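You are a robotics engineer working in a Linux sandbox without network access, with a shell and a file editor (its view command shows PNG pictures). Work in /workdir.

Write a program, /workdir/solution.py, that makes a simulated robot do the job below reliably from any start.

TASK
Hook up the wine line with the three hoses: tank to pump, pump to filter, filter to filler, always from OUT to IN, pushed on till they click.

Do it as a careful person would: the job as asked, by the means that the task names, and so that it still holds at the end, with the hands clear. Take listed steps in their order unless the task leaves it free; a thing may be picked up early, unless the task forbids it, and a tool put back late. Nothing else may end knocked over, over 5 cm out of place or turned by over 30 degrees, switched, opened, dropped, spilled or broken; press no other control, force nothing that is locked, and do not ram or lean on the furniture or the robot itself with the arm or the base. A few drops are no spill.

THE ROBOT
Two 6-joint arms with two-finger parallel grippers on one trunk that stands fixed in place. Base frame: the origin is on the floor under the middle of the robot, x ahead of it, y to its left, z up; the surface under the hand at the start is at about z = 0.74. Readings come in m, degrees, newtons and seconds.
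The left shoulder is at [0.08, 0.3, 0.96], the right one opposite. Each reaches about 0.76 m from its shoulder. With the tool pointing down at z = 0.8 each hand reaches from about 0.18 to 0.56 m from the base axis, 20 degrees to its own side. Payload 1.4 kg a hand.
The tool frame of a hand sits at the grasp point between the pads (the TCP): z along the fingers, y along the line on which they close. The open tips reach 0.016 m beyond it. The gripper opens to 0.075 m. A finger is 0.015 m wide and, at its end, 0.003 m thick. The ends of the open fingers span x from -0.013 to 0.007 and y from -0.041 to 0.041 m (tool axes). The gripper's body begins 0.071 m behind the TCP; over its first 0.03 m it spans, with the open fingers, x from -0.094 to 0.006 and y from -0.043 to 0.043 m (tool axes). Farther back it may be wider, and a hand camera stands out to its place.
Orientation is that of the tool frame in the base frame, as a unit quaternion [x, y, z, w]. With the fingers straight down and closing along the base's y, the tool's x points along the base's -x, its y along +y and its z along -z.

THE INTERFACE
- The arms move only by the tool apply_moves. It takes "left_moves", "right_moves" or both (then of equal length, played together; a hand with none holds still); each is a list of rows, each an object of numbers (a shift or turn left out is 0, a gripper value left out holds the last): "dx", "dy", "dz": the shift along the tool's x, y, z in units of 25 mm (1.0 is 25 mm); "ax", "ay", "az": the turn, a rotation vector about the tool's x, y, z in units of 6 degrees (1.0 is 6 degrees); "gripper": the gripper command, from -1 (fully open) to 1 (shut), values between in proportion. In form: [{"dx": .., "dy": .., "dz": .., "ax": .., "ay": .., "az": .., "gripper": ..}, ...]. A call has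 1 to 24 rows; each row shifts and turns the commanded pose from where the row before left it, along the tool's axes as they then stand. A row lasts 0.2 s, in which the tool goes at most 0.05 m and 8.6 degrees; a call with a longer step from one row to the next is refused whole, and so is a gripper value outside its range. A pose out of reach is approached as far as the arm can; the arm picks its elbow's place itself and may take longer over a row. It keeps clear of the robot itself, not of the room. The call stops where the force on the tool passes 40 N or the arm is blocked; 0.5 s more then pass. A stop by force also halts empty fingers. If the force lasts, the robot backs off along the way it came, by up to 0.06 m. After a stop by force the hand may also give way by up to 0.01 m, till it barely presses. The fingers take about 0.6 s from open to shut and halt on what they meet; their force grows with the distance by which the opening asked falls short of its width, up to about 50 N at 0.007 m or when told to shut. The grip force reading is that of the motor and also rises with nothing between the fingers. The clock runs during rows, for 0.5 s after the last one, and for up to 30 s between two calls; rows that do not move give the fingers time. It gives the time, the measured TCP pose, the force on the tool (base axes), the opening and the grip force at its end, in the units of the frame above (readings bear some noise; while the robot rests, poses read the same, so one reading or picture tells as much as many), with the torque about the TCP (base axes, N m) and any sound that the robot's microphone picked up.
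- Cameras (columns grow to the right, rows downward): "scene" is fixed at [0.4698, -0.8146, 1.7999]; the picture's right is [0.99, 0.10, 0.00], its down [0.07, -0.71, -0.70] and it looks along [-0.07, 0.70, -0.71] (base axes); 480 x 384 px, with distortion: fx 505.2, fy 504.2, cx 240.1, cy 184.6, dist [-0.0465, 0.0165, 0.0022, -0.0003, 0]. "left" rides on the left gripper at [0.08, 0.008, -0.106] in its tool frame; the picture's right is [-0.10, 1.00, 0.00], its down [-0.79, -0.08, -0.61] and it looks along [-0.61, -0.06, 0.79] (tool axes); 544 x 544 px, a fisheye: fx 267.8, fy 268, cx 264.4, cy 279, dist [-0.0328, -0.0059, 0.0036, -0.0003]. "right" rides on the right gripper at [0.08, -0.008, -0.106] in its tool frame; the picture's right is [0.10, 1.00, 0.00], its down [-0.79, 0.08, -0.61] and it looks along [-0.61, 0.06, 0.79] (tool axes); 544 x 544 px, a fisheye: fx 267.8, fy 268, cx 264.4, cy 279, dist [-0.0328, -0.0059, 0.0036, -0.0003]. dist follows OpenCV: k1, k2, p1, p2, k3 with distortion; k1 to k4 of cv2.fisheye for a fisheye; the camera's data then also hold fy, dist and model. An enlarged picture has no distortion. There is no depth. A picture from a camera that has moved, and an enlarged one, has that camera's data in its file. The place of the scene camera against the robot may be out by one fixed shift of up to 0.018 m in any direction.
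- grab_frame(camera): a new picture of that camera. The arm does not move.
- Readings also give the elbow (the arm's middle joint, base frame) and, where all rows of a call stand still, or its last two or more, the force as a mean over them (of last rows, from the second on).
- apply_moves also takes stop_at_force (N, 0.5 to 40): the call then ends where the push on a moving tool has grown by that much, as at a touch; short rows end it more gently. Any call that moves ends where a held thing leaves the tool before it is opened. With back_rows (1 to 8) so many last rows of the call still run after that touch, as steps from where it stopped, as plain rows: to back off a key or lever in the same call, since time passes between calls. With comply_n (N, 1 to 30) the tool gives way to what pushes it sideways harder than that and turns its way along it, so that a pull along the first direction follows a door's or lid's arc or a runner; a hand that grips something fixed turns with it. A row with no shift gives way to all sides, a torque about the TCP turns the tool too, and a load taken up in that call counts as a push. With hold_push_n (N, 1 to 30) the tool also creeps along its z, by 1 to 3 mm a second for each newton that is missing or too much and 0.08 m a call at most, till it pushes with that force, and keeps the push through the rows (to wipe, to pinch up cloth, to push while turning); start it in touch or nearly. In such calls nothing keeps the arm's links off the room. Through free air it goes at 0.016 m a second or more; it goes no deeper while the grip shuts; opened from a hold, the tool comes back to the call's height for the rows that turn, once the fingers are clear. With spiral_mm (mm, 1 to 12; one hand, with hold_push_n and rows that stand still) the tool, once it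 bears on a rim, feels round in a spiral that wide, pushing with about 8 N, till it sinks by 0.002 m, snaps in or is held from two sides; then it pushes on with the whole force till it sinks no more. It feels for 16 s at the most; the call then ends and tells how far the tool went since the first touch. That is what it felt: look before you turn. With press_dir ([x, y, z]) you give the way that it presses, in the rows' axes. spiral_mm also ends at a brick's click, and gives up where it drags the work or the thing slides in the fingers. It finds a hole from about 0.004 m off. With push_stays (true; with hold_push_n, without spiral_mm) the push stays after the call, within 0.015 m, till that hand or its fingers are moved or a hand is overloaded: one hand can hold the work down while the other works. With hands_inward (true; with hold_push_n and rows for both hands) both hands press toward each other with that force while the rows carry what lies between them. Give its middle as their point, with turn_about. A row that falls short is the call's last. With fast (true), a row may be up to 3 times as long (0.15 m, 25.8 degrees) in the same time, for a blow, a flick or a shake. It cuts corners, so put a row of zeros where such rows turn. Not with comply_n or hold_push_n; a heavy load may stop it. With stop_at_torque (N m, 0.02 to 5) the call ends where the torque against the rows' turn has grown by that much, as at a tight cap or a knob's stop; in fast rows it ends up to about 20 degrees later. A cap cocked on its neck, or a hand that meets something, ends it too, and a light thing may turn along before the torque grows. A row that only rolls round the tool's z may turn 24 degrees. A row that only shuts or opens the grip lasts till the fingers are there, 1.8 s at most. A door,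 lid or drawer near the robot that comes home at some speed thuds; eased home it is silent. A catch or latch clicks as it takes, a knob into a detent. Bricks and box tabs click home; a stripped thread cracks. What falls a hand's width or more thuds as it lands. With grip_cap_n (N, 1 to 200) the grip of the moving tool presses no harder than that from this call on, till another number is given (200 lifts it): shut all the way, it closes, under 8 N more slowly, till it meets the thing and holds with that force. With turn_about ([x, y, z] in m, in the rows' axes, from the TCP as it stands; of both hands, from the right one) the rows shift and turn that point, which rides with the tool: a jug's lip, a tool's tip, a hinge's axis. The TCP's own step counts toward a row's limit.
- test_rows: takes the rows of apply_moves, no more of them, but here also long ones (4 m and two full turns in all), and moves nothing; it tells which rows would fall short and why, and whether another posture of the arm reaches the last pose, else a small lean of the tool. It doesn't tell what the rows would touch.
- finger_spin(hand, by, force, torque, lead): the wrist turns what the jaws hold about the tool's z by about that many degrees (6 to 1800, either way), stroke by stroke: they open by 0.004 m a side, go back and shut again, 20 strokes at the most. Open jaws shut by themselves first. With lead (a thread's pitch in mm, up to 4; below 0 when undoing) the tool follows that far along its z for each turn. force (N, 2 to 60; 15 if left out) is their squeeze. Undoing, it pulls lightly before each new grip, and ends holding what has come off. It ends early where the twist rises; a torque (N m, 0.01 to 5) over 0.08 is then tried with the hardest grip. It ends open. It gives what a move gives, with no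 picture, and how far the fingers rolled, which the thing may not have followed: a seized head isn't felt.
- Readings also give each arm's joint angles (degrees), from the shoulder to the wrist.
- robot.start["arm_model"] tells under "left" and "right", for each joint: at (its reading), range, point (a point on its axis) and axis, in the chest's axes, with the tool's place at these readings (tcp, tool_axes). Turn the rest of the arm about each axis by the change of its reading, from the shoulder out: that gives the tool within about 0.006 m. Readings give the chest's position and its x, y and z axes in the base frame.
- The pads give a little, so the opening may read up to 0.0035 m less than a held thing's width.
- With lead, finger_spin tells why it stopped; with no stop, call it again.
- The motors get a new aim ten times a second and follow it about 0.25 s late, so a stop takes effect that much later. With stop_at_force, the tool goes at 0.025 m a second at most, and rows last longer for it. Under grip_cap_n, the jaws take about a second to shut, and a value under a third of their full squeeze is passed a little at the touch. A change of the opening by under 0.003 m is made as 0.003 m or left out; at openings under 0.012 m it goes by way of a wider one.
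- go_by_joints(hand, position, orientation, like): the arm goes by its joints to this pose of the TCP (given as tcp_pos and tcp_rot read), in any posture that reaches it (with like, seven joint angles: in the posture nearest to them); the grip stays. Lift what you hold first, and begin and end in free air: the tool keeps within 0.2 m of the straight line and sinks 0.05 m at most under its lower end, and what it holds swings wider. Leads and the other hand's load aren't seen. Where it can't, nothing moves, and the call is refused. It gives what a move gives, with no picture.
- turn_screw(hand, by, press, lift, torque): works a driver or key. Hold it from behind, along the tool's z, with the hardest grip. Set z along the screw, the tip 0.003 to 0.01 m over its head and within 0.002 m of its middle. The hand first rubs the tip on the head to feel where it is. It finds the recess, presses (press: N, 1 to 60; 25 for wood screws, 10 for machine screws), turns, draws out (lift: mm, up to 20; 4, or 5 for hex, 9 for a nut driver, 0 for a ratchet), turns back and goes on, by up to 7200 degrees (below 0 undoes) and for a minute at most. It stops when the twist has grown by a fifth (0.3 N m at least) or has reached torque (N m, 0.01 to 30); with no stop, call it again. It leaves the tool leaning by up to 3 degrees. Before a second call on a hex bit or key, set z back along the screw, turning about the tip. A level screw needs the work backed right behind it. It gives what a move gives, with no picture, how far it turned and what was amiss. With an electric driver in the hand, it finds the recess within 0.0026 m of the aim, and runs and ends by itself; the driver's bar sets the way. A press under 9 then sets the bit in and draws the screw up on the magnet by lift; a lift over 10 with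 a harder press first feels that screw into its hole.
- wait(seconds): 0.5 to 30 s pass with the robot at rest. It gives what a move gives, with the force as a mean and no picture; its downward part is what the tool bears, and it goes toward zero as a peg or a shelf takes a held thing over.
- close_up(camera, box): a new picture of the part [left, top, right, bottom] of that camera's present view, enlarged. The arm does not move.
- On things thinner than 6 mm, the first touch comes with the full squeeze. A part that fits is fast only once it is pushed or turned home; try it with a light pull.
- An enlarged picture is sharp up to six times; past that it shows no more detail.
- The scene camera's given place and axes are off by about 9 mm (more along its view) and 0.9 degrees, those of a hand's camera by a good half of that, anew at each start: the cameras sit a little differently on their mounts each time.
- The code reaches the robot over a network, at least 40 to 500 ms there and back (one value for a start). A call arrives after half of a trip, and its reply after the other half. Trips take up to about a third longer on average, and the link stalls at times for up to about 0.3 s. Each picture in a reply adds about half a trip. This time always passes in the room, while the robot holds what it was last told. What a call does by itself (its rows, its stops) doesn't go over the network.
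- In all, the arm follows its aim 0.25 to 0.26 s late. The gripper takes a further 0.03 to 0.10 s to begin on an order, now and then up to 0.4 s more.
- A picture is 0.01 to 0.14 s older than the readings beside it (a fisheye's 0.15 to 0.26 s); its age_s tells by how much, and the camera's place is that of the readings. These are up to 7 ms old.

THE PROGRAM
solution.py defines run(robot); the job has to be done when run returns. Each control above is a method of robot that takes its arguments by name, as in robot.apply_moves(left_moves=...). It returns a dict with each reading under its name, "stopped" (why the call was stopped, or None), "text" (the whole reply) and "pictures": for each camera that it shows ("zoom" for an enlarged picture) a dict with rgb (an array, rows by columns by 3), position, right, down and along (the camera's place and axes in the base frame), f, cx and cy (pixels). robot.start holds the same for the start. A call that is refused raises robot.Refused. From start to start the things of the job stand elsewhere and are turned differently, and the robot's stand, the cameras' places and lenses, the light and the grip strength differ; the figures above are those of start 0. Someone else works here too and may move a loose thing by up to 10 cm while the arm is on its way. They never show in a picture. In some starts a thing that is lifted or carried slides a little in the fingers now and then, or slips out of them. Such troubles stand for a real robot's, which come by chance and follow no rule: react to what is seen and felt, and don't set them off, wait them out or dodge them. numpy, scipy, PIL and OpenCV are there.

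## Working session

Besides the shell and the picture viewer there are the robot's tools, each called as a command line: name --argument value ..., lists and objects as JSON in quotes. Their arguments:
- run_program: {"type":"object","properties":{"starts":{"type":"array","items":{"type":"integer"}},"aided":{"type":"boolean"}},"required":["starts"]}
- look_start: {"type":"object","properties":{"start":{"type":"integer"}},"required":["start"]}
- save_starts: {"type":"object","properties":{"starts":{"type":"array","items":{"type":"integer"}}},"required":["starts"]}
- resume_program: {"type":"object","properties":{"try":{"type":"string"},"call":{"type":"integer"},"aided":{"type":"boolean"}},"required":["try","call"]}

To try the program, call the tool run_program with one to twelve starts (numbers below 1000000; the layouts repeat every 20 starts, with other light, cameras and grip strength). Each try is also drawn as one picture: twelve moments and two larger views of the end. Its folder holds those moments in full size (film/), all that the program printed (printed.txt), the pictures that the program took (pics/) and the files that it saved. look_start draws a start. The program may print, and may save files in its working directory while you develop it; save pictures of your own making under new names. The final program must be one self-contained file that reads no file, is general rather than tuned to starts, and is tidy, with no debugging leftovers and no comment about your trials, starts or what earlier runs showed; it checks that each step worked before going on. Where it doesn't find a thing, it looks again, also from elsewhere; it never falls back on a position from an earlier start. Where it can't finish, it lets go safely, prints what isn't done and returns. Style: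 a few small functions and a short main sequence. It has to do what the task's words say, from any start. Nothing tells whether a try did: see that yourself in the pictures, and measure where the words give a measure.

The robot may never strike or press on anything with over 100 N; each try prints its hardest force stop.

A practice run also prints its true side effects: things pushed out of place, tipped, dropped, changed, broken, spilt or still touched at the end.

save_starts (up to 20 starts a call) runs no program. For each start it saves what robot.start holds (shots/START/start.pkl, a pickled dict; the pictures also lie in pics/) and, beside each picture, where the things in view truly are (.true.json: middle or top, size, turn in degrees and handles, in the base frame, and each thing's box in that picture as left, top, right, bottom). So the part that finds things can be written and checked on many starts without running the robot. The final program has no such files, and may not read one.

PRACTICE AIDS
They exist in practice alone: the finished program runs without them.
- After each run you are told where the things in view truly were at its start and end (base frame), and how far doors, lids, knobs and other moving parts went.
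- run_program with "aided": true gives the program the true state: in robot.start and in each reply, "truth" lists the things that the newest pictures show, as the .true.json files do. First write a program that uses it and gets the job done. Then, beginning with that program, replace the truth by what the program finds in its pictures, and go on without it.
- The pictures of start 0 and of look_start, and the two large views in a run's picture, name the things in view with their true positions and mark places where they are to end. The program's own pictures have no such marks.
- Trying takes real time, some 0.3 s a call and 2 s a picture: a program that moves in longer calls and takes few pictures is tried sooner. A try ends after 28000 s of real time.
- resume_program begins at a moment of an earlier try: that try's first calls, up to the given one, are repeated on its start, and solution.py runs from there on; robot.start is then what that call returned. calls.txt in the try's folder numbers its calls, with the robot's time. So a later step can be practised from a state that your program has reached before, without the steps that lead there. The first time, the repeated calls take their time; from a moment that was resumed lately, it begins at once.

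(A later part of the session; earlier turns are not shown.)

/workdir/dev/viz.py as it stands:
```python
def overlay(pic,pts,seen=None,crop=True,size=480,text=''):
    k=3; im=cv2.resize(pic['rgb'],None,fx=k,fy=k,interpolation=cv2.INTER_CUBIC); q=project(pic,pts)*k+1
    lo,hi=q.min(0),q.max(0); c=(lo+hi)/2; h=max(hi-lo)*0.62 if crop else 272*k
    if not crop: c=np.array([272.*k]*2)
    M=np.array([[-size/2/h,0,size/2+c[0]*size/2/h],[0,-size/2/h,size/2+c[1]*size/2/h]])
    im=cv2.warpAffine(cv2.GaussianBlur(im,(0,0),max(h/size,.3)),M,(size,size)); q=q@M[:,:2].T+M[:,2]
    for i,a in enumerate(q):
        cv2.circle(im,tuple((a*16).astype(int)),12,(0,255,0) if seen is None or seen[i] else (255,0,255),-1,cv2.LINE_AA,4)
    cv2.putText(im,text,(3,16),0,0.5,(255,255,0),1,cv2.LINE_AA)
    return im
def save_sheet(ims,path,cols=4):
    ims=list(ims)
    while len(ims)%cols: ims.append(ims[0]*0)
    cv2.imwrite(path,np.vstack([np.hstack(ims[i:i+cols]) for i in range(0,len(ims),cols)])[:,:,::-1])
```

```bash
cd /workdir; ls; ls dev runs; cat dev/mk.sh; wc -l dev/*.py; cat dev/p1_head.py
```

```text
dev
pics
runs
shots
solution.py
start0
view
dev:
ba.pkl
ba.py
ba2.pkl
ba2.py
base.py
cfit.py
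data.py
debug.py
exp1.py
exp2.py
exp3.py
exp4.py
faces.npy
font.py
geo.py
kin.py
lg.sh
mk.sh
p1_head.py
p1b_tips.py
p1c_map.py
p2_hand.py
p3_job.py
rect.py
resume_head.py
sheet.py
t1.py
t2.py
t3.py
t4.py
t5.py
t6.py
t7.py
viz.py

runs:
002_start1
003_start1
004_start1
005_start1
006_start1
007_start1
008_start1
009_start0
009_start1
009_start2
009_start3
009_start4
009_start5
009_start6
009_start7
009_start8
009_start9
010_start10
010_start11
010_start12
010_start13
010_start14
010_start15
010_start16
010_start17
010_start18
010_start19
011_start1
012_start1
013_start1
014_start1
015_start1
#!/bin/bash
cd /workdir/dev
if [ "$1" = final ]; then cat p1_head.py p1b_tips.py p1c_map.py p2_hand.py p3_job.py > ../solution.py
else cat p1_head.py p1b_tips.py p1c_map.py p2_hand.py p3_job.py viz.py debug.py > ../solution.py; fi
python3 -c "exec(open('/workdir/solution.py').read())"
   70 dev/ba.py
   29 dev/ba2.py
   53 dev/base.py
   66 dev/cfit.py
   13 dev/data.py
   60 dev/debug.py
   52 dev/exp1.py
   48 dev/exp2.py
   20 dev/exp3.py
   15 dev/exp4.py
   51 dev/font.py
   41 dev/geo.py
   34 dev/kin.py
  344 dev/p1_head.py
   30 dev/p1b_tips.py
   90 dev/p1c_map.py
   71 dev/p2_hand.py
  275 dev/p3_job.py
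   16 dev/rect.py
    9 dev/resume_head.py
   13 dev/sheet.py
   24 dev/t1.py
   10 dev/t2.py
   18 dev/t3.py
   11 dev/t4.py
   27 dev/t5.py
   10 dev/t6.py
   17 dev/t7.py
   14 dev/viz.py
 1531 total
"""Hook up the wine line: tank to pump, pump to filter, filter to filler, from OUT to IN.

The wrists truly stand some degrees off their readings, so every fine move is steered by what the
hand's own camera sees: its fingertips, the coupling, and the lettering on the machine.
A pose is a pair (origin, rotation matrix) in the base frame; x of a port or a coupling is the way
in which the coupling is pushed on.
"""
from functools import lru_cache
from itertools import permutations, product

import cv2
import numpy as np
from scipy import ndimage
from scipy.spatial.transform import Rotation

MM = 0.001
TABLE = 0.74
X, Y, Z = np.eye(3)
LINE = [("TANK", "PUMP"), ("PUMP", "FILTER"), ("FILTER", "FILLER")]

# The machines' fronts, in mm: origin on the face at the ports' height, y to the left, z up.
PORT_WORDS = {"TANK": ("OUT",), "PUMP": ("IN", "OUT"), "FILTER": ("IN", "OUT"), "FILLER": ("IN",)}
PORT_PITCH, PORT_HEIGHT, NUT_RADIUS, NUT_DEPTH, NIPPLE_DEPTH = 66, 50, 11, 5.5, 20
WORDS = {  # base line, letter height, where each letter begins
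    "TANK": (36.5, 12.0, (-23.5, -13.95, -0.7, 11.8)),
    "PUMP": (36.5, 11.85, (-23.75, -12.55, -0.1, 14.1)),
    "FILTER": (36.45, 11.95, (-28.55, -18.05, -13.2, -5.0, 6.45, 17.8)),
    "FILLER": (36.6, 11.6, (-28.55, -18.2, -13.55, -3.4, 6.95, 18.15)),
    "OUT": (19.4, 8.95, (-13.4, -3.1, 5.6)),
    "IN": (19.45, 8.85, (-5.9, -2.2)),
}
LETTERS = {  # outline|hole, in hundredths of the letter height
    "A": "77,0 68,26 30,26 21,0 0,0 36,100 61,100 98,0|49,84 34,41 63,41",
    "E": "0,0 0,100 79,100 79,84 21,84 21,59 74,59 74,43 21,43 21,16 82,16 82,0",
    "F": "21,84 21,53 72,53 72,37 21,37 21,0 0,0 0,100 74,100 74,84",
    "I": "0,0 0,100 21,100 21,0",
    "K": "69,0 33,46 21,36 21,0 0,0 0,100 21,100 21,55 66,100 90,100 48,58 94,0",
    "L": "0,0 0,100 21,100 21,16 75,16 75,0",
    "M": "83,0 83,79 58,0 43,0 18,79 19,0 0,0 0,100 28,100 51,27 74,100 102,100 102,0",
    "N": "61,0 18,75 19,0 0,0 0,100 24,100 67,24 67,100 85,100 85,0",
    "O": "102,50 96,23 78,4 51,-2 24,4 6,23 0,50 6,78 24,96 51,102 78,96 96,78"
         "|81,50 73,76 51,86 29,76 21,50 29,24 51,15 73,24",
    "P": "83,68 78,51 65,39 46,35 21,35 21,0 0,0 0,100 47,100 67,96 79,84"
         "|61,68 58,79 45,84 21,84 21,51 45,51 57,56",
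    "R": "69,0 45,38 21,38 21,0 0,0 0,100 52,100 73,96 85,84 88,70 82,52 65,42 92,0"
         "|66,69 63,79 50,84 21,84 21,54 50,54 63,59",
    "T": "53,84 53,0 32,0 32,84 0,84 0,100 86,100 86,84",
    "U": "43,-2 20,2 5,16 0,37 0,100 21,100 21,38 27,21 43,15 60,21 66,38 66,100 87,100 87,38 82,16 66,2",
}

# A coupling: (distance behind its mouth, radius) of the rim, the shoulder and the rear face.
PROFILE = np.array([(0, 8.9), (30, 8.9), (38, 4.9)]) * MM
LENGTH, HOSE_RADIUS = 38 * MM, 3.5 * MM

# The hand: midway between the fingertips' corners that face the camera, in the tool frame.
FINGERTIP = np.array([5.5, 0, 15.6]) * MM


class Trouble(Exception):
    """A step did not work out."""


# ---------------------------------------------------------------- geometry

def unit(v):
    return v / (np.linalg.norm(v, axis=-1, keepdims=True) + 1e-12)


def spaced(limit, step):
    """Values a step apart, round zero, that reach about to the limit on both sides."""
    count = round(limit / step)
    return np.arange(-count, count + 1) * step


def turn(degrees):
    return Rotation.from_rotvec(degrees, degrees=True).as_matrix()


def degrees_of(rot):
    return Rotation.from_matrix(rot).as_rotvec(degrees=True)


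def heading(v):
    return np.degrees(np.arctan2(v[1], v[0]))


def tool_rot(tilt, yaw=0.0):
    """Fingers down, tilted forward and then turned about the vertical."""
    return turn(yaw * Z) @ turn((180 - tilt) * Y)


def place(pose, points):
    return pose[0] + points @ pose[1].T


def within(pose, points):
    return (points - pose[0]) @ pose[1]


def camera_pose(pic):
    return np.asarray(pic["position"]), np.array([pic["right"], pic["down"], pic["along"]]).T


def project(pic, points):
    c = within(camera_pose(pic), points)
    if pic.get("model") == "fisheye":
        angle = np.arctan2(np.hypot(c[..., 0], c[..., 1]), c[..., 2])[..., None]
        flat = unit(c[..., :2]) * angle * np.polyval([*pic["dist"][::-1], 1], angle ** 2)
    else:
        flat = c[..., :2] / np.maximum(c[..., 2:], 1e-3)
    return flat * [pic["f"], pic.get("fy", pic["f"])] + [pic["cx"], pic["cy"]]


def ray(pic, pixel):
    """The direction in which a pixel of an enlarged picture looks."""
    return unit(camera_pose(pic)[1] @ [pixel[0] - pic["cx"], pixel[1] - pic["cy"], pic["f"]])


def sample(image, pixels):
    pixels = pixels.astype(np.float32)
    return cv2.remap(image, pixels[..., 0], pixels[..., 1], cv2.INTER_LINEAR, borderMode=cv2.BORDER_REPLICATE)


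def smooth(image, sigma):
    return cv2.GaussianBlur(image.astype(np.float32), (0, 0), sigma)


# ---------------------------------------------------------------- fitting edges

def nearest_edges(pic, image, points, across, sign, reach):
    """For each model point: the strongest edge across it, that direction, and the edge's strength.

    sign is 1 where the picture must get brighter across the edge, -1 darker, 0 for any change of colour.
    """
    at = project(pic, points)
    normal = unit(project(pic, points + across * 1e-4) - at)
    steps = np.arange(-reach - 1, reach + 1.01, 0.25)
    line = at[:, None] + normal[:, None] * steps[:, None]
    sideways = (normal[:, ::-1] * [1, -1])[:, None]
    colours = sum(sample(image, line + k * sideways) for k in (-1.5, 0, 1.5)) / 3
    slope = ndimage.gaussian_filter1d(colours, 2, axis=1, order=1) * 4
    answer = np.where(sign[:, None] == 0, np.linalg.norm(slope, axis=2) / 1.7, sign[:, None] * slope.mean(2))
    best = (answer * np.exp(-0.25 * (steps / reach) ** 2)).argmax(1)
    strength = answer[np.arange(len(at)), best] * (np.abs(steps[best]) < reach + 0.6)
    strength *= ((at > 3) & (at < np.array(image.shape[1::-1]) - 4)).all(1)
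    return at + normal * steps[best, None], normal, strength


def fit_edges(pic, model, pose, spread, reaches, faint):
    """Move a pose till the model's edges lie on the picture's; also tell which of its points do.

    spread: how far the pose may be off, in mm and degrees along its own axes. reaches: in mm.
    """
    image = smooth(pic["rgb"], 0.8)
    scale = pic["f"] * MM / np.linalg.norm(pose[0] - pic["position"])
    shift = np.zeros(6)

    def moved(v):
        return place(pose, v[:3] * MM), pose[1] @ turn(v[3:])

    for reach in reaches:
        now = moved(shift)
        points, across, sign = model(now)
        edge, normal, strength = nearest_edges(pic, image, place(now, points), across @ now[1].T, sign,
                                               max(reach * scale, 1.5))
        trust = np.clip(strength / faint - 0.5, 0, 1)
        slack = max(reach * scale / 4, 0.4)

        def gaps(v):
            return ((project(pic, place(moved(v), points)) - edge) * normal).sum(1) / slack

        for _ in range(5):
            gap = gaps(shift)
            slopes = np.array([gaps(shift + d) - gap for d in np.eye(6) * 0.01]).T / 0.01
            weighted = slopes.T * trust / (1 + gap ** 2) ** 1.5 / 4
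            stiff = 1 / np.square(spread)
            shift = shift - np.linalg.solve(weighted @ slopes + np.diag(stiff), weighted @ gap + stiff * shift)
    return moved(shift), (np.abs(gaps(shift)) < 2) & (trust > 0.3)


# ---------------------------------------------------------------- the machines' fronts

def polygon_edges(corners, sign, depth=0.0):
    """Points along a polygon of (y, z) in mm, the outward direction at each, and their sign."""
    outward = np.sign(cv2.contourArea(corners.astype(np.float32), True))
    rows = []
    for a, b in zip(corners, np.roll(corners, -1, 0)):
        count = int(np.linalg.norm(b - a) / 1.0)
        dy, dz = unit(b - a) * outward
        rows += [[-depth, *(a + (b - a) * (i + 1) / (count + 1)), 0, dz, -dy, sign] for i in range(count)]
    return rows


def word_edges(word, middle, sign):
    base, height, begins = WORDS[word]
    rows = []
    for letter, begin in zip(word, begins):
        for i, text in enumerate(LETTERS[letter].split("|")):
            corners = np.array([c.split(",") for c in text.split()], float) * height / 100
            rows += polygon_edges(corners * [-1, 1] + [middle - begin, base], -sign if i else sign)
    return rows


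def port_offsets(words):
    return dict(zip(words, (len(words) / 2 - 0.5 - np.arange(len(words))) * PORT_PITCH))


@lru_cache(None)
def front_edges(name, words):
    """The edges of a machine's lettering, labels and nuts; words are its ports from left to right."""
    box = np.array([(-1, -1), (1, -1), (1, 1), (-1, 1)])
    angles = np.radians(np.arange(0, 360, 60))
    rows = word_edges(name, 0, 1) + polygon_edges(box * [35, 8.5] + [0, 42.35], -1)
    for word, y in port_offsets(words).items():
        rows += word_edges(word, y, -1) + polygon_edges(box * [17, 6.5] + [y, 23.85], 1)
        rows += polygon_edges(np.c_[np.sin(angles), np.cos(angles)] * NUT_RADIUS + [y, 0], 0, NUT_DEPTH)
    rows = np.array(rows)
    return rows[:, :3] * MM, rows[:, 3:6], rows[:, 6]


@lru_cache(None)
def front_stencil(name, words, grain):
    """The directions of a front's flat edges as a picture whose first pixel lies at y = 52, z = 52 mm."""
    points, across, sign = front_edges(name, words)
    flat = sign != 0
    cells = np.round((52 * MM - points[flat, 1:]) / grain).astype(int)
    stencil = np.zeros((int(37 * MM / grain), int(105 * MM / grain), 2), np.float32)
    np.add.at(stencil, (cells[:, 1], cells[:, 0]), -across[flat, 1:] * sign[flat, None] / flat.sum())
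    return stencil


def match_fronts(pic, fronts, pose, depths, rolls, half_width, half_height, grain):
    """Slide the fronts over the picture, round a guessed pose; give each one's best score and pose."""
    eye = np.asarray(pic["position"])
    grey = smooth(pic["rgb"], 0.7).mean(2)
    ys = np.arange(half_width + 53 * MM, -half_width - 54 * MM, -grain)
    zs = np.arange(half_height + 53 * MM, -half_height + 14 * MM, -grain)
    grid = np.stack([np.zeros((len(zs), len(ys))), *np.meshgrid(ys, zs)], -1)
    best = {front: (-1, None) for front in fronts}
    for roll in rolls:
        rot = pose[1] @ turn(roll * X)
        for depth in depths:
            plane = pose[0] + (pose[0] - eye) * depth / within((eye, rot), pose[0])[0], rot
            flat = np.log(smooth(sample(grey, project(pic, place(plane, grid))), 0.7) + 15)
            slope = np.stack(np.gradient(flat)[::-1], -1)
            slope /= np.sqrt((slope ** 2).sum(2, keepdims=True) + 0.06 ** 2)
            for front in fronts:
                _, score, _, (i, j) = cv2.minMaxLoc(cv2.matchTemplate(slope, front_stencil(*front, grain), cv2.TM_CCORR))
                if score > best[front][0]:
                    best[front] = score, (place(plane, grid[j, i] - [0, 52 * MM, 52 * MM]), rot)
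    return best


def fit_front(pic, front, pose, off, off_degrees):
    """The exact pose of a front that lies within `off` of a guess, and how many of its edge points show."""
    _, pose = match_fronts(pic, [front], pose, spaced(off, 4 * MM), spaced(off_degrees, 1.5), off, off, 0.6 * MM)[front]
    pose, seen = fit_edges(pic, lambda _: front_edges(*front), pose, [5, 5, 5, 3, off_degrees, off_degrees],
                           (1.6, 1.2, 0.8, 0.5, 0.4), 3)
    return pose, seen.sum()


# ---------------------------------------------------------------- couplings

def blueness(rgb):
    red, _, blue = smooth(rgb, 1.0).transpose(2, 0, 1)
    return (blue - red) / (blue + red + 25)


def ring(behind, radius, count=48):
    angles = np.linspace(0, 2 * np.pi, count, endpoint=False)
    return np.c_[np.full(count, -behind), radius * np.sin(angles), radius * np.cos(angles)]


SHELL = np.concatenate([ring(*r) for r in PROFILE])


def coupling_edges(pic, pose):
    """A coupling's outline as the camera sees it from behind, with the rings where the hose enters.

    Across each edge points away from the blue.
    """
    eye = within(pose, np.asarray(pic["position"]))
    hull = SHELL[cv2.convexHull(project(pic, place(pose, SHELL)).astype(np.float32), returnPoints=False)[:, 0]]
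    hull = np.vstack([hull, hull[:1]])
    way = np.r_[0, np.cumsum(np.linalg.norm(np.diff(project(pic, place(pose, hull)), axis=0), axis=1))]
    outline = np.array([np.interp(np.linspace(0, way[-1], 140, endpoint=False), way, c) for c in hull.T]).T
    points, along = [outline], [np.roll(outline, -1, 0) - np.roll(outline, 1, 0)]
    for radius in (PROFILE[2, 1], HOSE_RADIUS):
        circle = ring(LENGTH, radius)
        circle = circle[circle[:, 1:] @ unit(eye[1:]) > -0.1 * radius]
        points.append(circle)
        along.append(np.cross(circle, X))
    points, along = np.vstack(points), np.vstack(along)
    return points, unit(np.cross(along, points - eye)), np.zeros(len(points))


def edge_features(rgb):
    """Per pixel: the direction of any edge, as a doubled angle, and the direction in which blue ends."""
    down, right = np.gradient(np.sqrt(smooth(rgb, 0.8) + 10), axis=(0, 1))
    doubled = np.stack([(right ** 2 - down ** 2).sum(2), 2 * (right * down).sum(2)], -1)
    doubled /= (right ** 2 + down ** 2).sum(2, keepdims=True) + 0.15 ** 2
    fading = -np.stack(np.gradient(blueness(rgb))[::-1], -1)
    return np.dstack([doubled, fading / np.sqrt((fading ** 2).sum(2, keepdims=True) + 0.03 ** 2)]).astype(np.float32)


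def match_coupling(pic, pose, off, off_yaw, off_pitch):
    """Slide a coupling's outline over the picture, round a guess; give the best pose for each pitch, best first."""
    eye, middle = np.asarray(pic["position"]), place(pose, -0.03 * X)
    distance = np.linalg.norm(middle - eye)
    shrink = min(1, 20 * distance / (pic["f"] * PROFILE[0, 1]))
    room = int(26 * off / PROFILE[0, 1])
    features = edge_features(cv2.resize(pic["rgb"], None, fx=shrink, fy=shrink, interpolation=cv2.INTER_AREA))
    features = np.pad(features, ((200, 200), (200, 200), (0, 0)))
    best = {}
    for scale, pitch, yaw in product(spaced(off / distance, 0.05), spaced(off_pitch, 2), spaced(off_yaw, 2.5)):
        rot = pose[1] @ turn(yaw * Z) @ turn(pitch * Y)
        trial = eye + (middle - eye) * (1 + scale) + rot @ (0.03 * X), rot
        points, across, _ = coupling_edges(pic, trial)
        at = project(pic, place(trial, points))
        u, v = unit(project(pic, place(trial, points + across * 1e-4)) - at).T
        cells = np.round((at + 0.5) * shrink + 199.5).astype(int)
        low, high = cells.min(0), cells.max(0) + 1
        if (low < room).any() or (high + room > features.shape[1::-1]).any():
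            continue
        stencil = np.zeros((*(high - low)[::-1], 4), np.float32)
        np.add.at(stencil, tuple((cells - low).T[::-1]), np.c_[u * u - v * v, 2 * u * v, u / 2, v / 2])
        window = features[low[1] - room:high[1] + room, low[0] - room:high[0] + room]
        _, score, _, found = cv2.minMaxLoc(cv2.matchTemplate(window, stencil, cv2.TM_CCORR))
        if score > best.get(pitch, (0,))[0]:
            pixel = project(pic, middle) + (np.array(found) - room) / shrink
            best[pitch] = score, (eye + ray(pic, pixel) * distance * (1 + scale) + rot @ (0.03 * X), rot)
    return [match for _, match in sorted(best.values(), key=lambda match: -match[0])] or [pose]


def fit_coupling(pic, pose, off, off_yaw, off_pitch):
    """The exact pose of a coupling that lies within `off` of a guess, and the share of its edges that show."""
    while off > 0.009:
        pose, off, off_yaw = match_coupling(pic, pose, off, off_yaw, 0)[0], 0.55 * off, 0.7 * off_yaw
    fits = [fit_edges(pic, lambda p: coupling_edges(pic, p), guess, [5, 5, 5, 0.01, 2, min(off_yaw, 2)],
                      (0.9, 0.7, 0.5, 0.5), 2)
            for guess in [pose] + match_coupling(pic, pose, off, off_yaw, off_pitch)[:3]]
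    pose, seen = max(fits, key=lambda fit: fit[1].mean())
    blue = sample(blueness(pic["rgb"]), project(pic, place(pose, ring(0.033, 0.006)))[None]) > 0.15
    return pose, seen.mean() * (blue.mean() > 0.4)
```

```bash
cd /workdir; cat dev/p1b_tips.py dev/p1c_map.py dev/p2_hand.py
```

```text
# ---------------------------------------------------------------- the fingertips

def fingertip_ray(pic, guess, onward):
    """The direction in which the camera sees the end of the dark finger near a guessed point."""
    at = project(pic, guess)
    onward = unit(project(pic, guess + onward * MM) - at)
    scale = pic["f"] * MM / np.linalg.norm(guess - pic["position"])
    rgb = smooth(pic["rgb"], 1.0)
    bright = 3 * rgb.max(2) - 2 * rgb.min(2)
    pixels = np.dstack(np.indices(bright.shape)[::-1])
    window = np.linalg.norm(pixels - at, axis=2) < 22 * scale
    level = np.percentile(bright[window], [5, 70]) @ [0.75, 0.25]
    parts, count = ndimage.label(ndimage.binary_opening(window & (bright < level), np.ones((4, 4))))
    if not count:
        raise Trouble("a fingertip does not show")
    finger = pixels[parts == np.bincount(parts.ravel())[1:].argmax() + 1]
    ahead = finger @ onward
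    end = finger[ahead > ahead.max() - scale].mean(0)
    return ray(pic, end + onward * (ahead.max() - end @ onward))


def fingertips_middle(pic, tool, width):
    """Midway between the fingertips' corners that face the camera, in the tool's axes as the camera has them."""
    apart = (width + 3 * MM) * Y
    rays = [fingertip_ray(pic, place(tool, FINGERTIP + side * apart / 2), tool[1] @ [0.7, 0, 0.7]) @ tool[1]
            for side in (-1, 1)]
    lengths = np.linalg.lstsq(np.c_[-rays[0], rays[1]], apart, rcond=None)[0]
    return within(tool, np.asarray(pic["position"])) + lengths @ rays / 2


# ---------------------------------------------------------------- the table from above

MAP_CORNER, MAP_SIZE, MAP_LEVEL = np.array([0.05, -0.62]), (700, 1240), TABLE + 7 * MM
HOSE_LENGTH, STRIDE = 0.415, 8 * MM


def on_map(layer, points):
    """A map layer's values at points (x, y)."""
    cells = (points[..., :2] - MAP_CORNER) / MM
    return ndimage.map_coordinates(layer, np.moveaxis(cells, -1, 0), order=1)


def directions(degrees):
    return np.stack([np.cos(np.radians(degrees)), np.sin(np.radians(degrees))], -1)


def table_map(pics):
    """Two layers of 1 mm cells, from 0 to 1: where something is blue, and where it is white and thin."""
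    grid = np.dstack([*(np.indices(MAP_SIZE) * MM + MAP_CORNER[:, None, None]), np.full(MAP_SIZE, MAP_LEVEL)])
    rgb, inside = np.full((*MAP_SIZE, 3), 128, np.uint8), np.zeros(MAP_SIZE)
    for pic in pics:
        pixels = project(pic, grid)
        margin = np.minimum(pixels, len(pic["rgb"]) - 1 - pixels).min(2)
        rgb[margin > inside] = sample(pic["rgb"], pixels)[margin > inside]
        inside = np.maximum(inside, margin)
    blue = np.clip(blueness(rgb) / 0.2, 0, 1)
    white = np.log(smooth(rgb, 0.8).min(2) + 25)
    white = cv2.morphologyEx(white, cv2.MORPH_TOPHAT, cv2.getStructuringElement(cv2.MORPH_ELLIPSE, (21, 21)))
    return blue, smooth(np.clip(white / 0.4 - 0.2, 0, 1) * (1 - blue), 1.2)


def find_couplings(blue, white):
    """The middles (x, y) and the headings of the blue sleeves with a hose behind them."""
    def patch(along, across):
        return np.array(list(product(along, across))) * MM

    body, tail = patch(range(-16, 17, 4), (-5, 0, 5)), patch(range(-44, -23, 4), (0,))
    around = np.vstack([patch(range(-16, 17, 8), (-14, 14)), patch((-25, 25), (-5, 5))])
    middles = np.argwhere(smooth(blue, 4)[::2, ::2] > 0.45) * 2 * MM + MAP_CORNER
    headings = np.arange(-180, 180, 4)

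    def cover(layer, points, degrees):
        return on_map(layer, middles[:, None] + points @ turn(degrees * Z)[:2, :2].T).mean(1)

    scores = np.array([cover(blue, body, h) - cover(blue, around, h) + 0.4 * cover(white, tail, h) for h in headings])
    found = []
    while scores.size and scores.max() > 0.65:
        i, j = np.unravel_index(scores.argmax(), scores.shape)
        found.append((middles[j], headings[i]))
        along, across = np.abs((middles - middles[j]) @ turn(headings[i] * Z)[:2, :2]).T
        scores[:, (along < 30 * MM) & (across < 17 * MM)] = 0
    return found


def follow_hose(white, start, degrees):
    """Yield, stride by stride, the smoothest white tracks from a point on: their points, headings and costs."""
    tracks, headings, costs = np.tile(start, (3, 1, 1)), degrees + np.array([-10.0, 0, 10]), np.zeros(3)
    bends = spaced(30, 5)
    while True:
        turned = headings[:, None] + bends
        strides = directions(turned) * STRIDE
        seen = sum(on_map(white, tracks[:, -1:] + part * strides) for part in (0.33, 0.67, 1)) / 3
        totals = (costs[:, None] + 1.5 * (1 - seen) + (bends / 18) ** 2).ravel()
        ends, turned = (tracks[:, -1:] + strides).reshape(-1, 2), turned.ravel()
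        order = totals.argsort()
        _, first = np.unique(np.c_[ends / (2.5 * MM), turned / 10].round()[order], axis=0, return_index=True)
        keep = order[np.sort(first)[:700]]
        tracks = np.concatenate([tracks[keep // len(bends)], ends[keep, None]], axis=1)
        headings, costs = turned[keep], totals[keep]
        yield tracks, headings, costs


def hoses_from(white, coupling, others):
    """For each of the other couplings: the cost and the points of the best hose that would join it to this one."""
    def rear(middle, degrees):
        return middle - directions(degrees) * LENGTH / 2

    best = [(np.inf, None)] * len(others)
    for count, (tracks, headings, costs) in zip(range(1, int(1.2 * HOSE_LENGTH / STRIDE)),
                                                follow_hose(white, rear(*coupling), coupling[1] + 180)):
        for i, other in enumerate(others):
            along, across = ((rear(*other) - tracks[:, -1]) @ turn(other[1] * Z)[:2, :2]).T
            askew = (headings - other[1] + 180) % 360 - 180
            totals = (costs + (along / STRIDE) ** 2 + (across / (3 * MM)) ** 2 + (askew / 20) ** 2
                      + ((count * STRIDE + along - HOSE_LENGTH) / (15 * MM)) ** 2)
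            if totals.min() < best[i][0]:
                best[i] = totals.min(), tracks[totals.argmin()]
    return best


# ---------------------------------------------------------------- the hands

class Hand:
    def __init__(self, robot, side):
        self.robot, self.side, self.sign = robot, side, 1 if side == "left" else -1
        self.note(robot.start)
        self.lens = robot.start["pictures"][side]
        eye, axes = camera_pose(self.lens)
        self.mount = within(self.pose, eye), self.pose[1].T @ axes

    def note(self, reply):
        self.pose = np.array(reply[self.side + "_tcp_pos"]), Rotation.from_quat(reply[self.side + "_tcp_rot"]).as_matrix()
        self.width = reply[self.side + "_grip_width"]

    def play(self, rows, **options):
        reply = self.robot.apply_moves(**{self.side + "_moves": rows}, **options)
        self.note(reply)
        return reply

    def rows_to(self, pose, step):
        shift, spin = pose[0] - self.pose[0], degrees_of(self.pose[1].T @ pose[1])
        count = min(int(max(np.linalg.norm(shift) / step, np.linalg.norm(spin) / 7)) + 1, 22)
        return [dict(zip(("dx", "dy", "dz", "ax", "ay", "az"),
                         [*(shift @ self.pose[1] @ turn(spin * i / count) / count / 0.025).tolist(),
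                          *(spin / count / 6).tolist()])) for i in range(count)]

    def nudge(self, by, step, **options):
        """Shift the hand's aim; the move may be stopped."""
        return self.play(self.rows_to((self.pose[0] + by, self.pose[1]), step) + [{"dx": 0.0}] * 2, **options)

    def move(self, pose, step=0.035):
        """Go through free air to a pose."""
        stopped = self.play(self.rows_to(pose, step) + [{"dx": 0.0}] * 2)["stopped"]
        if stopped:
            raise Trouble(f"the {self.side} hand was stopped: {stopped}")

    def shift(self, by, step=0.02):
        self.move((self.pose[0] + by, self.pose[1]), step)

    def open(self, width):
        self.play([{"gripper": 1 - 2 * width / 0.075}, {"dx": 0.0}])

    def look(self, point, radius):
        """An enlarged picture of what lies within a radius of a point."""
        eye, axes = place(self.pose, self.mount[0]), self.pose[1] @ self.mount[1]
        lens = dict(self.lens, position=eye, right=axes[:, 0], down=axes[:, 1], along=axes[:, 2])
        half = np.clip(lens["f"] * np.arctan2(radius, np.linalg.norm(point - eye)), 30, 250)
        middle = np.clip(project(lens, point), half, len(lens["rgb"]) - half)
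        box = [int(v) for v in (*(middle - half), *(middle + half))]
        return dict(self.robot.close_up(camera=self.side, box=box)["pictures"]["zoom"], position=eye)

    def find_own_fingertips(self):
        """Correct the camera's place on the hand, once two pictures agree on where the fingertips are."""
        found = []
        for y, width in ((0.25, 0.075), (0.25, 0.036), (0.30, 0.055), (0.35, 0.045), (0.20, 0.065), (0.28, 0.04)):
            self.move((np.array([0.32, self.sign * y, TABLE + 0.12]), tool_rot(0)))
            self.open(width)
            tip = fingertips_middle(self.look(place(self.pose, FINGERTIP), width / 2 + 0.024), self.pose, self.width)
            for other in found:
                if np.linalg.norm(tip - other) < 1.5 * MM and np.linalg.norm(tip - FINGERTIP) < 25 * MM:
                    self.mount = self.mount[0] + FINGERTIP - (tip + other) / 2, self.mount[1]
                    return
            found.append(tip)
        raise Trouble(f"the {self.side} camera does not show its fingertips")

    def park(self):
        parked = np.array([0.33, self.sign * 0.42, TABLE + 0.22]), tool_rot(30)
        if np.linalg.norm(self.pose[0] - parked[0]) > 0.02:
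            self.move(parked)
```

```bash
cd /workdir; cat dev/p3_job.py dev/debug.py dev/lg.sh dev/resume_head.py
```

```text
def take_turn(hands, y):
    """The hand on the side of y; the other one gets out of its way."""
    hand, other = hands if y > 0 else hands[::-1]
    other.park()
    return hand


# ---------------------------------------------------------------- finding the machines and the hoses

class Port:
    """front: the machine's name and its ports from left to right. centre: the origin of that front."""

    def __init__(self, front, word, centre):
        self.front, self.word, self.centre = front, word, centre
        self.offset = port_offsets(front[1])[word] * MM * Y
        self.place = centre + self.offset
        self.filled = False

    def __str__(self):
        return f"{self.front[0]} {self.word}"


def search_fronts(pic, fronts, near, half_width, half_depth):
    """For each machine that shows near a point: the share of its edges that fit, its front and its pose."""
    matches = match_fronts(pic, fronts, (near, np.eye(3)), spaced(half_depth, 0.012), spaced(6, 3), half_width, 0.06, MM)
    found = {}
    for front, (score, pose) in sorted(matches.items(), key=lambda match: -match[1][0]):
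        if score > 0.5 and front[0] not in found and all(np.linalg.norm(pose[0] - f[2][0]) > 0.08 for f in found.values()):
            pose, count = fit_front(pic, front, pose, 0.012, 3)
            pose, count = fit_front(pic, front, pose, 0.004, 3)
            found[front[0]] = count / len(front_edges(*front)[0]), front, pose
    return found


def find_ports(hands):
    """Read the machines' labels, from more than one place if need be."""
    fronts = [(name, words) for name in PORT_WORDS for words in permutations(PORT_WORDS[name])]
    known = {}
    for views, y in enumerate((0.2, -0.2, 0.35, -0.35, 0.05, -0.05)):
        hand = take_turn(hands, y)
        hand.open(0.075)
        hand.move((np.array([0.34, y, TABLE + 0.21]), tool_rot(GRIP_TILT)))
        for aside in (0.13, -0.13):
            near = np.array([0.55, y + aside, TABLE + PORT_HEIGHT * MM])
            for name, (share, front, pose) in search_fronts(hand.look(near + 0.03 * Z, 0.17), fronts, near, 0.16, 0.12).items():
                if share > known.get(name, (0.9,))[0]:
                    upright = hand.pose[0] + within(pose, pose[0] - hand.pose[0] + pose[0])
                    known[name] = share, front, np.array([*upright[:2], near[2]])
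        if len(known) == len(PORT_WORDS):
            return {(name, word): Port(front, word, centre) for name, (_, front, centre) in known.items() for word in front[1]}
    raise Trouble("cannot find " + ", ".join(set(PORT_WORDS) - set(known)))


class Overview:
    """The couplings and hoses on the table, seen from above and put in place by a machine's front."""

    def __init__(self, hands, link, ports, aside=0.0):
        middle = (link[0].centre + link[1].centre) / 2 + aside * Y
        hand = take_turn(hands, middle[1])
        hand.move((np.array([0.32 + (middle[0] - 0.5) / 2, middle[1], TABLE + 0.29]), tool_rot(10)))
        hand.open(0)
        fits = [(*fit, port) for port in link
                for fit in search_fronts(hand.look(port.centre + 0.02 * Z, 0.12), [port.front], port.centre, 0.06, 0.04).values()]
        if not fits or max(fit[0] for fit in fits) < 0.6:
            raise Trouble("no machine shows from above")
        _, _, seen, port = max(fits, key=lambda fit: fit[0])
        pics = [hand.look(np.array([0.33, middle[1] + y, TABLE]), 0.24) for y in (0.27, 0, -0.27)]
        pics = [dict(pic, position=port.centre + within(seen, pic["position"]),
                     **{axis: pic[axis] @ seen[1] for axis in ("right", "down", "along")}) for pic in pics]
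        self.eye = pics[0]["position"]
        self.blue, self.white = table_map(pics)
        self.couplings = find_couplings(self.blue, self.white)
        self.on_port = {}
        for port in ports:
            spot = self.shadow(port.place - (NUT_DEPTH * MM + LENGTH / 2) * X)
            near = [i for i, (at, _) in enumerate(self.couplings) if np.linalg.norm(at - spot) < 0.018]
            if near:
                self.on_port[port] = near[0]
            elif port.filled:
                self.on_port[port] = len(self.couplings)
                self.couplings.append((spot, 0.0))
        self.hoses = [hoses_from(self.white, coupling, self.couplings) for coupling in self.couplings]
        costs = np.array([[cost for cost, _ in row] for row in self.hoses])
        self.mates = pair_up(np.minimum(costs, costs.T), tuple(range(len(costs))))[1]
        self.loose = [i for i in self.mates if i not in self.on_port.values()]

    def shadow(self, point):
        """Where a point above the table shows on the map."""
        return (self.eye + (point - self.eye) * (MAP_LEVEL - self.eye[2]) / (point[2] - self.eye[2]))[:2]

    def pose_of(self, i):
        (x, y), degrees = self.couplings[i]
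        rot = turn(degrees * Z)
        return np.array([x, y, TABLE + PROFILE[0, 1]]) + rot @ X * LENGTH / 2, rot


def pair_up(costs, ends):
    """The cheapest way to join the ends in pairs: its cost, and each end's mate. An end may stay single."""
    if not ends:
        return 0, {}
    first, rest = ends[0], ends[1:]
    cost, mates = pair_up(costs, rest)
    best = cost + 30, mates
    for other in rest:
        if costs[first, other] < 60:
            cost, mates = pair_up(costs, tuple(end for end in rest if end != other))
            if cost + costs[first, other] < best[0]:
                best = cost + costs[first, other], {first: other, other: first, **mates}
    return best


# ---------------------------------------------------------------- handling a coupling

GRIP_TILT, GRIP_POINT, GRIP_OPENING = 45, np.array([-22.5, 0, -7.5]) * MM, 0.034
HOME = -6 * MM


def gripping(coupling, offset=0.0):
    """The pose of the tool that holds a coupling, or stands off from it by an offset in the coupling's axes."""
    rot = coupling[1] @ tool_rot(GRIP_TILT)
    return place(coupling, GRIP_POINT + offset) - rot @ FINGERTIP, rot


def see_coupling(hand, pic, guess, off, off_yaw, off_pitch):
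    pose, share = fit_coupling(pic, guess, off, off_yaw, off_pitch)
    if share < 0.5:
        raise Trouble("the coupling is not where it was")
    return pose


def pick(hand, coupling):
    """Close in on a coupling by sight and take it; give its pose in the hand."""
    hand.open(GRIP_OPENING)
    for height, off, off_yaw in ((0.06, 0.022, 12), (0.035, 0.008, 3), (0.018, 0.005, 2)):
        hand.move(gripping(coupling, np.array([-height / 3, 0, height - GRIP_POINT[2]])), 0.03)
        coupling = see_coupling(hand, hand.look(place(coupling, -0.02 * X), 0.025 + off), coupling, off, off_yaw, 4)
    hand.move(gripping(coupling), 0.01)
    hand.open(0)
    if abs(hand.width - 2 * PROFILE[0, 1]) > 3 * MM:
        raise Trouble("the fingers did not close on the coupling alone")
    return within(hand.pose, coupling[0]), hand.pose[1].T @ coupling[1]


class Docking:
    """A held coupling and a port, both as the hand's camera sees them."""

    def __init__(self, hand, port):
        self.hand, self.port, self.held = hand, port, None
        hand.move(gripping((port.centre, np.eye(3)), np.array([-0.09, 0, 0.045])))
        hand.open(0.075)
        found = search_fronts(hand.look(port.centre + 0.02 * Z, 0.085), [port.front], port.centre, 0.03, 0.025)
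        if not found:
            raise Trouble(f"{port} does not show")
        self.front = found[port.front[0]][2]

    def coupling(self):
        return place(self.hand.pose, self.held[0]), self.hand.pose[1] @ self.held[1]

    def mouth(self):
        """Where the coupling's mouth is, from the foot of the nipple."""
        return within(self.front, self.coupling()[0]) - self.port.offset

    def look(self, off):
        hand = self.hand
        if hand.width < 0.014:
            raise Trouble("the coupling slipped out")
        pic = hand.look(place(self.front, self.port.offset + 0.012 * Z), 0.056)
        front, count = fit_front(pic, self.port.front, self.front, off, 1)
        if count < 80:
            raise Trouble(f"lost sight of {self.port}")
        self.front = place(front, self.port.offset) - self.front[1] @ self.port.offset, self.front[1]
        coupling = see_coupling(hand, pic, self.coupling(), 0.006, 1, 6)
        self.held = within(hand.pose, coupling[0]), hand.pose[1].T @ coupling[1]

    def steer(self, mouth, step=0.015):
        """Bring the mouth to a place before the port, and the coupling in line with the nipple."""
        at, rot = self.coupling()
        spin = self.front[1] @ rot.T
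        self.hand.move((at + mouth - self.mouth() - spin @ (at - self.hand.pose[0]), spin @ self.hand.pose[1]), step)

    def carry(self):
        hand = self.hand
        back = min(0, -0.07 - self.mouth()[0])
        hand.shift(np.array([back / 2, 0, 0.015]), 0.01)
        hand.shift(np.array([back / 2, 0, 0.055]))
        self.steer(np.array([-0.07, 0, 0.025]), 0.025)
        self.steer(np.array([-0.055, 0, 0]))
        self.look(0.012)

    def line_up(self):
        for stand_off in (0.035, 0.025, 0.024, 0.023, 0.023, 0.023):
            self.steer(-stand_off * X)
            self.look(0.006)
            if stand_off < 0.03 and np.linalg.norm(self.mouth()[1:]) < 1.2 * MM:
                return

    def push(self):
        """Push on in short steps till it clicks, then take the load off. Tell whether it is home."""
        hand = self.hand
        start, aimed, clicked = hand.pose[0][0], 0.0, False
        while not clicked and aimed - (hand.pose[0][0] - start) < 0.02:
            entered = self.mouth()[0] > -(NIPPLE_DEPTH - 2) * MM
            if not entered and aimed - (hand.pose[0][0] - start) > 0.005:
                break
            reply = hand.nudge(4 * MM * X - self.mouth() * [0, 1, 1] * (0 if entered else 0.7), 0.002)
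            aimed += 4 * MM
            clicked = bool(reply.get("heard"))
            self.look(0.006)
            if reply["stopped"]:
                aimed = hand.pose[0][0] - start
                break
        hand.nudge(-0.7 * (aimed - (hand.pose[0][0] - start)) * X, 0.003)
        return clicked and self.mouth()[0] > HOME - 3 * MM


def let_go(hand):
    hand.open(GRIP_OPENING)
    hand.nudge(np.array([-0.04, 0, 0.06]), 0.015)


def lay_down(hand, port):
    """Put a coupling that is still in the fingers back on the table, and clear the hand."""
    if 0.003 < hand.width < GRIP_OPENING - 0.005 and hand.pose[0][2] > TABLE + 0.03:
        hand.nudge(min(0, port.place[0] - 0.13 - hand.pose[0][0]) * X, 0.01)
        hand.nudge((TABLE + 0.022 - hand.pose[0][2]) * Z, 0.01)
    let_go(hand)


def connect(hands, link, port, ports, aside):
    """Put the right coupling on one port of a link."""
    view = Overview(hands, link, ports, aside)
    if port is link[0]:
        way = np.sign(link[0].place[1] - link[1].place[1])
        end = max(view.loose, key=lambda i: way * view.couplings[i][0][1], default=None)
    else:
        end = view.mates.get(view.on_port.get(link[0]))
    if end not in view.loose:
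        raise Trouble(f"no coupling for {port} in sight")
    coupling = view.pose_of(end)
    hand = take_turn(hands, coupling[0][1] + port.place[1])
    try:
        docking = Docking(hand, port)
        docking.held = pick(hand, coupling)
        docking.carry()
        for _ in range(3):
            docking.line_up()
            if docking.push():
                port.filled = True
                return let_go(hand)
            hand.shift((-0.028 - docking.mouth()[0]) * X, 0.004)
            docking.look(0.006)
        raise Trouble(f"no click at {port}")
    except Trouble:
        lay_down(hand, port)
        raise


def run(robot):
    hands = Hand(robot, "left"), Hand(robot, "right")
    for hand in hands:
        hand.find_own_fingertips()
    ports = find_ports(hands)
    for source, sink in LINE:
        link = ports[source, "OUT"], ports[sink, "IN"]
        for port in link:
            for aside in (0, 0.04, -0.04):
                try:
                    connect(hands, link, port, ports.values(), aside)
                    break
                except Trouble as trouble:
                    print(f"{port}: {trouble}")
    for hand in hands:
        hand.park()


# ---- development only
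import pickle, time
np.set_printoptions(suppress=True, precision=1, linewidth=220)
_IMS, _MAPS, _T = [], [], [0.0]
import builtins
_LOG = open('log.txt', 'w') if __name__ != '__main__' else None
def print(*a):
    builtins.print(*a, file=_LOG, flush=True)
    if not str(a[0]).startswith(('  ', 'view', 'mount', 'ports')): builtins.print(f'[{_T[0]}]', *a)
def _wrap(owner, name, after):
    old = owner[name] if isinstance(owner, dict) else getattr(owner, name)
    def new(*a, **k):
        r = old(*a, **k); after(r, *a, **k); return r
    owner.__setitem__(name, new) if isinstance(owner, dict) else setattr(owner, name, new)
def _played(r, h, rows, **k):
    _T[0] = r['clock']; h.dbg = r
    if r['stopped'] or r.get('heard'): print(f"  ! t={r['clock']} {h.side} stopped={r['stopped']} heard={r.get('heard')} F={r[h.side+'_ft_force']}")
_wrap(Hand, 'play', _played)
_wrap(Hand, 'find_own_fingertips', lambda r, h: print('mount', h.side, h.mount[0] * 1000))
_wrap(globals(), 'find_ports', lambda r, *a: print('ports', {str(p): (p.place * 1000).round().astype(int).tolist()[:2] for p in r.values()}))
_wrap(globals(), 'search_fronts', lambda r, *a: print('  fronts', [(k, round(float(v[0]), 2), (v[2][0] * 1000).round().astype(int).tolist(), degrees_of(v[2][1]).round(1).tolist()) for k, v in r.items()]))
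_LAST = {}
def _fc(r, pic, pose, *a):
    _LAST['share'] = r[1]; pts = place(r[0], coupling_edges(pic, r[0])[0])[::2]
    if _LAST.get('pic') is pic: pts = np.vstack([pts, _LAST['pts']])
    else: print(f'  coupling t={_T[0]}', r[0][0] * 1000, degrees_of(r[0][1]), 'moved', (r[0][0] - pose[0]) * 1000, round(r[1], 2))
    _IMS.append(overlay(pic, pts, crop=False, size=240, text=f'{_T[0]} {r[1]:.2f}'))
_wrap(globals(), 'fit_coupling', _fc)
def _ff(r, pic, front, pose, *a): _LAST.update(pic=pic, n=r[1], rot=degrees_of(pose[1].T @ r[0][1]), pts=place(r[0], front_edges(*front)[0])[::5])
_wrap(globals(), 'fit_front', _ff)
def _dl(r, d, *a):
    h = d.hand
    print(f'  dock t={_T[0]} mouth', d.mouth() * 1000, 'rot', degrees_of(d.front[1].T @ d.coupling()[1]), 'held', (d.held[0] - FINGERTIP) @ tool_rot(45).T * 1000, degrees_of(tool_rot(45) @ d.held[1]), 'n', _LAST['n'], _LAST['rot'], round(_LAST['share'], 2), 'F', np.array(h.dbg.get(h.side + '_mean force') or h.dbg[h.side + '_ft_force']))
_wrap(Docking, 'look', _dl)
def _tm(r, pics):
    grid = np.dstack([*(np.indices(MAP_SIZE) * MM + MAP_CORNER[:, None, None]), np.full(MAP_SIZE, MAP_LEVEL)])
    rgb, inside = np.full((*MAP_SIZE, 3), 128, np.uint8), np.zeros(MAP_SIZE)
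    for pic in pics:
        px = project(pic, grid); m = np.minimum(px, 543 - px).min(2); rgb[m > inside] = sample(pic['rgb'], px)[m > inside]; inside = np.maximum(inside, m)
    _LAST['map'] = rgb; _LAST['pics'] = pics
_wrap(globals(), 'table_map', _tm)
def _ov(r, v, *a, **k):
    im = _LAST['map'].copy(); q = lambda p: ((np.asarray(p) - MAP_CORNER) / MM)[..., ::-1].astype(np.int32)
    for i, (at, deg) in enumerate(v.couplings):
        cv2.line(im, q(at), q(at + directions(deg) * 0.035), (255, 0, 0) if i in v.loose else (0, 255, 0), 2)
        if v.mates.get(i, -1) > i: cv2.polylines(im, [q(v.hoses[i][v.mates[i]][1])], False, [(255, 0, 255), (0, 160, 0), (0, 0, 0)][i % 3], 2)
    im = cv2.resize(im[::-1, ::-1][50:], None, fx=0.4, fy=0.4, interpolation=cv2.INTER_AREA); cv2.putText(im, str(_T[0]), (3, 16), 0, 0.5, (255, 255, 0), 1)
    pickle.dump(_LAST['pics'], open(f'view{len(_MAPS)}.pkl', 'wb')); _MAPS.append(im)
    print(f'view t={_T[0]}', [(i, (c[0] * 1000).round().astype(int).tolist(), int(c[1]), v.mates.get(i), *sorted(round(min(x[0], 999)) for x in v.hoses[i])[:2]) for i, c in enumerate(v.couplings)], {str(p): i for p, i in v.on_port.items()})
_wrap(Overview, '__init__', _ov)
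_run = run
def run(robot):
    t = time.time()
    try: _run(robot)
    finally:
        print('real', round(time.time() - t))
        if _IMS: save_sheet(_IMS, 'fits.png', 10)
        if _MAPS: save_sheet(_MAPS, 'maps.png', 3)
#!/bin/bash
# compact log
sed -E 's/ +/ /g; s/\[ /[/g; s/ n [0-9]+ \[[^]]*\]//; s/the commanded pose is now the measured one//' /workdir/runs/$1/log.txt | cut -c1-${2:-230}

def restore(robot, side, mount, front, word, centre, seen, rot, held):
    start = dict(robot.start); start['pictures'] = robot.grab_frame(camera=side)['pictures']
    class R: pass
    r = R(); r.start = start; r.apply_moves = robot.apply_moves; r.close_up = robot.close_up
    h = Hand(r, side); h.mount = np.array(mount) * MM, h.mount[1]; h.dbg = robot.start
    d = Docking.__new__(Docking); d.hand, d.port = h, Port(front, word, np.array(centre) * MM)
    d.front = np.array(seen) * MM, turn(rot); d.held = FINGERTIP + np.array(held) * MM @ tool_rot(45), tool_rot(45).T
    d.look(0.012); return h, d
```

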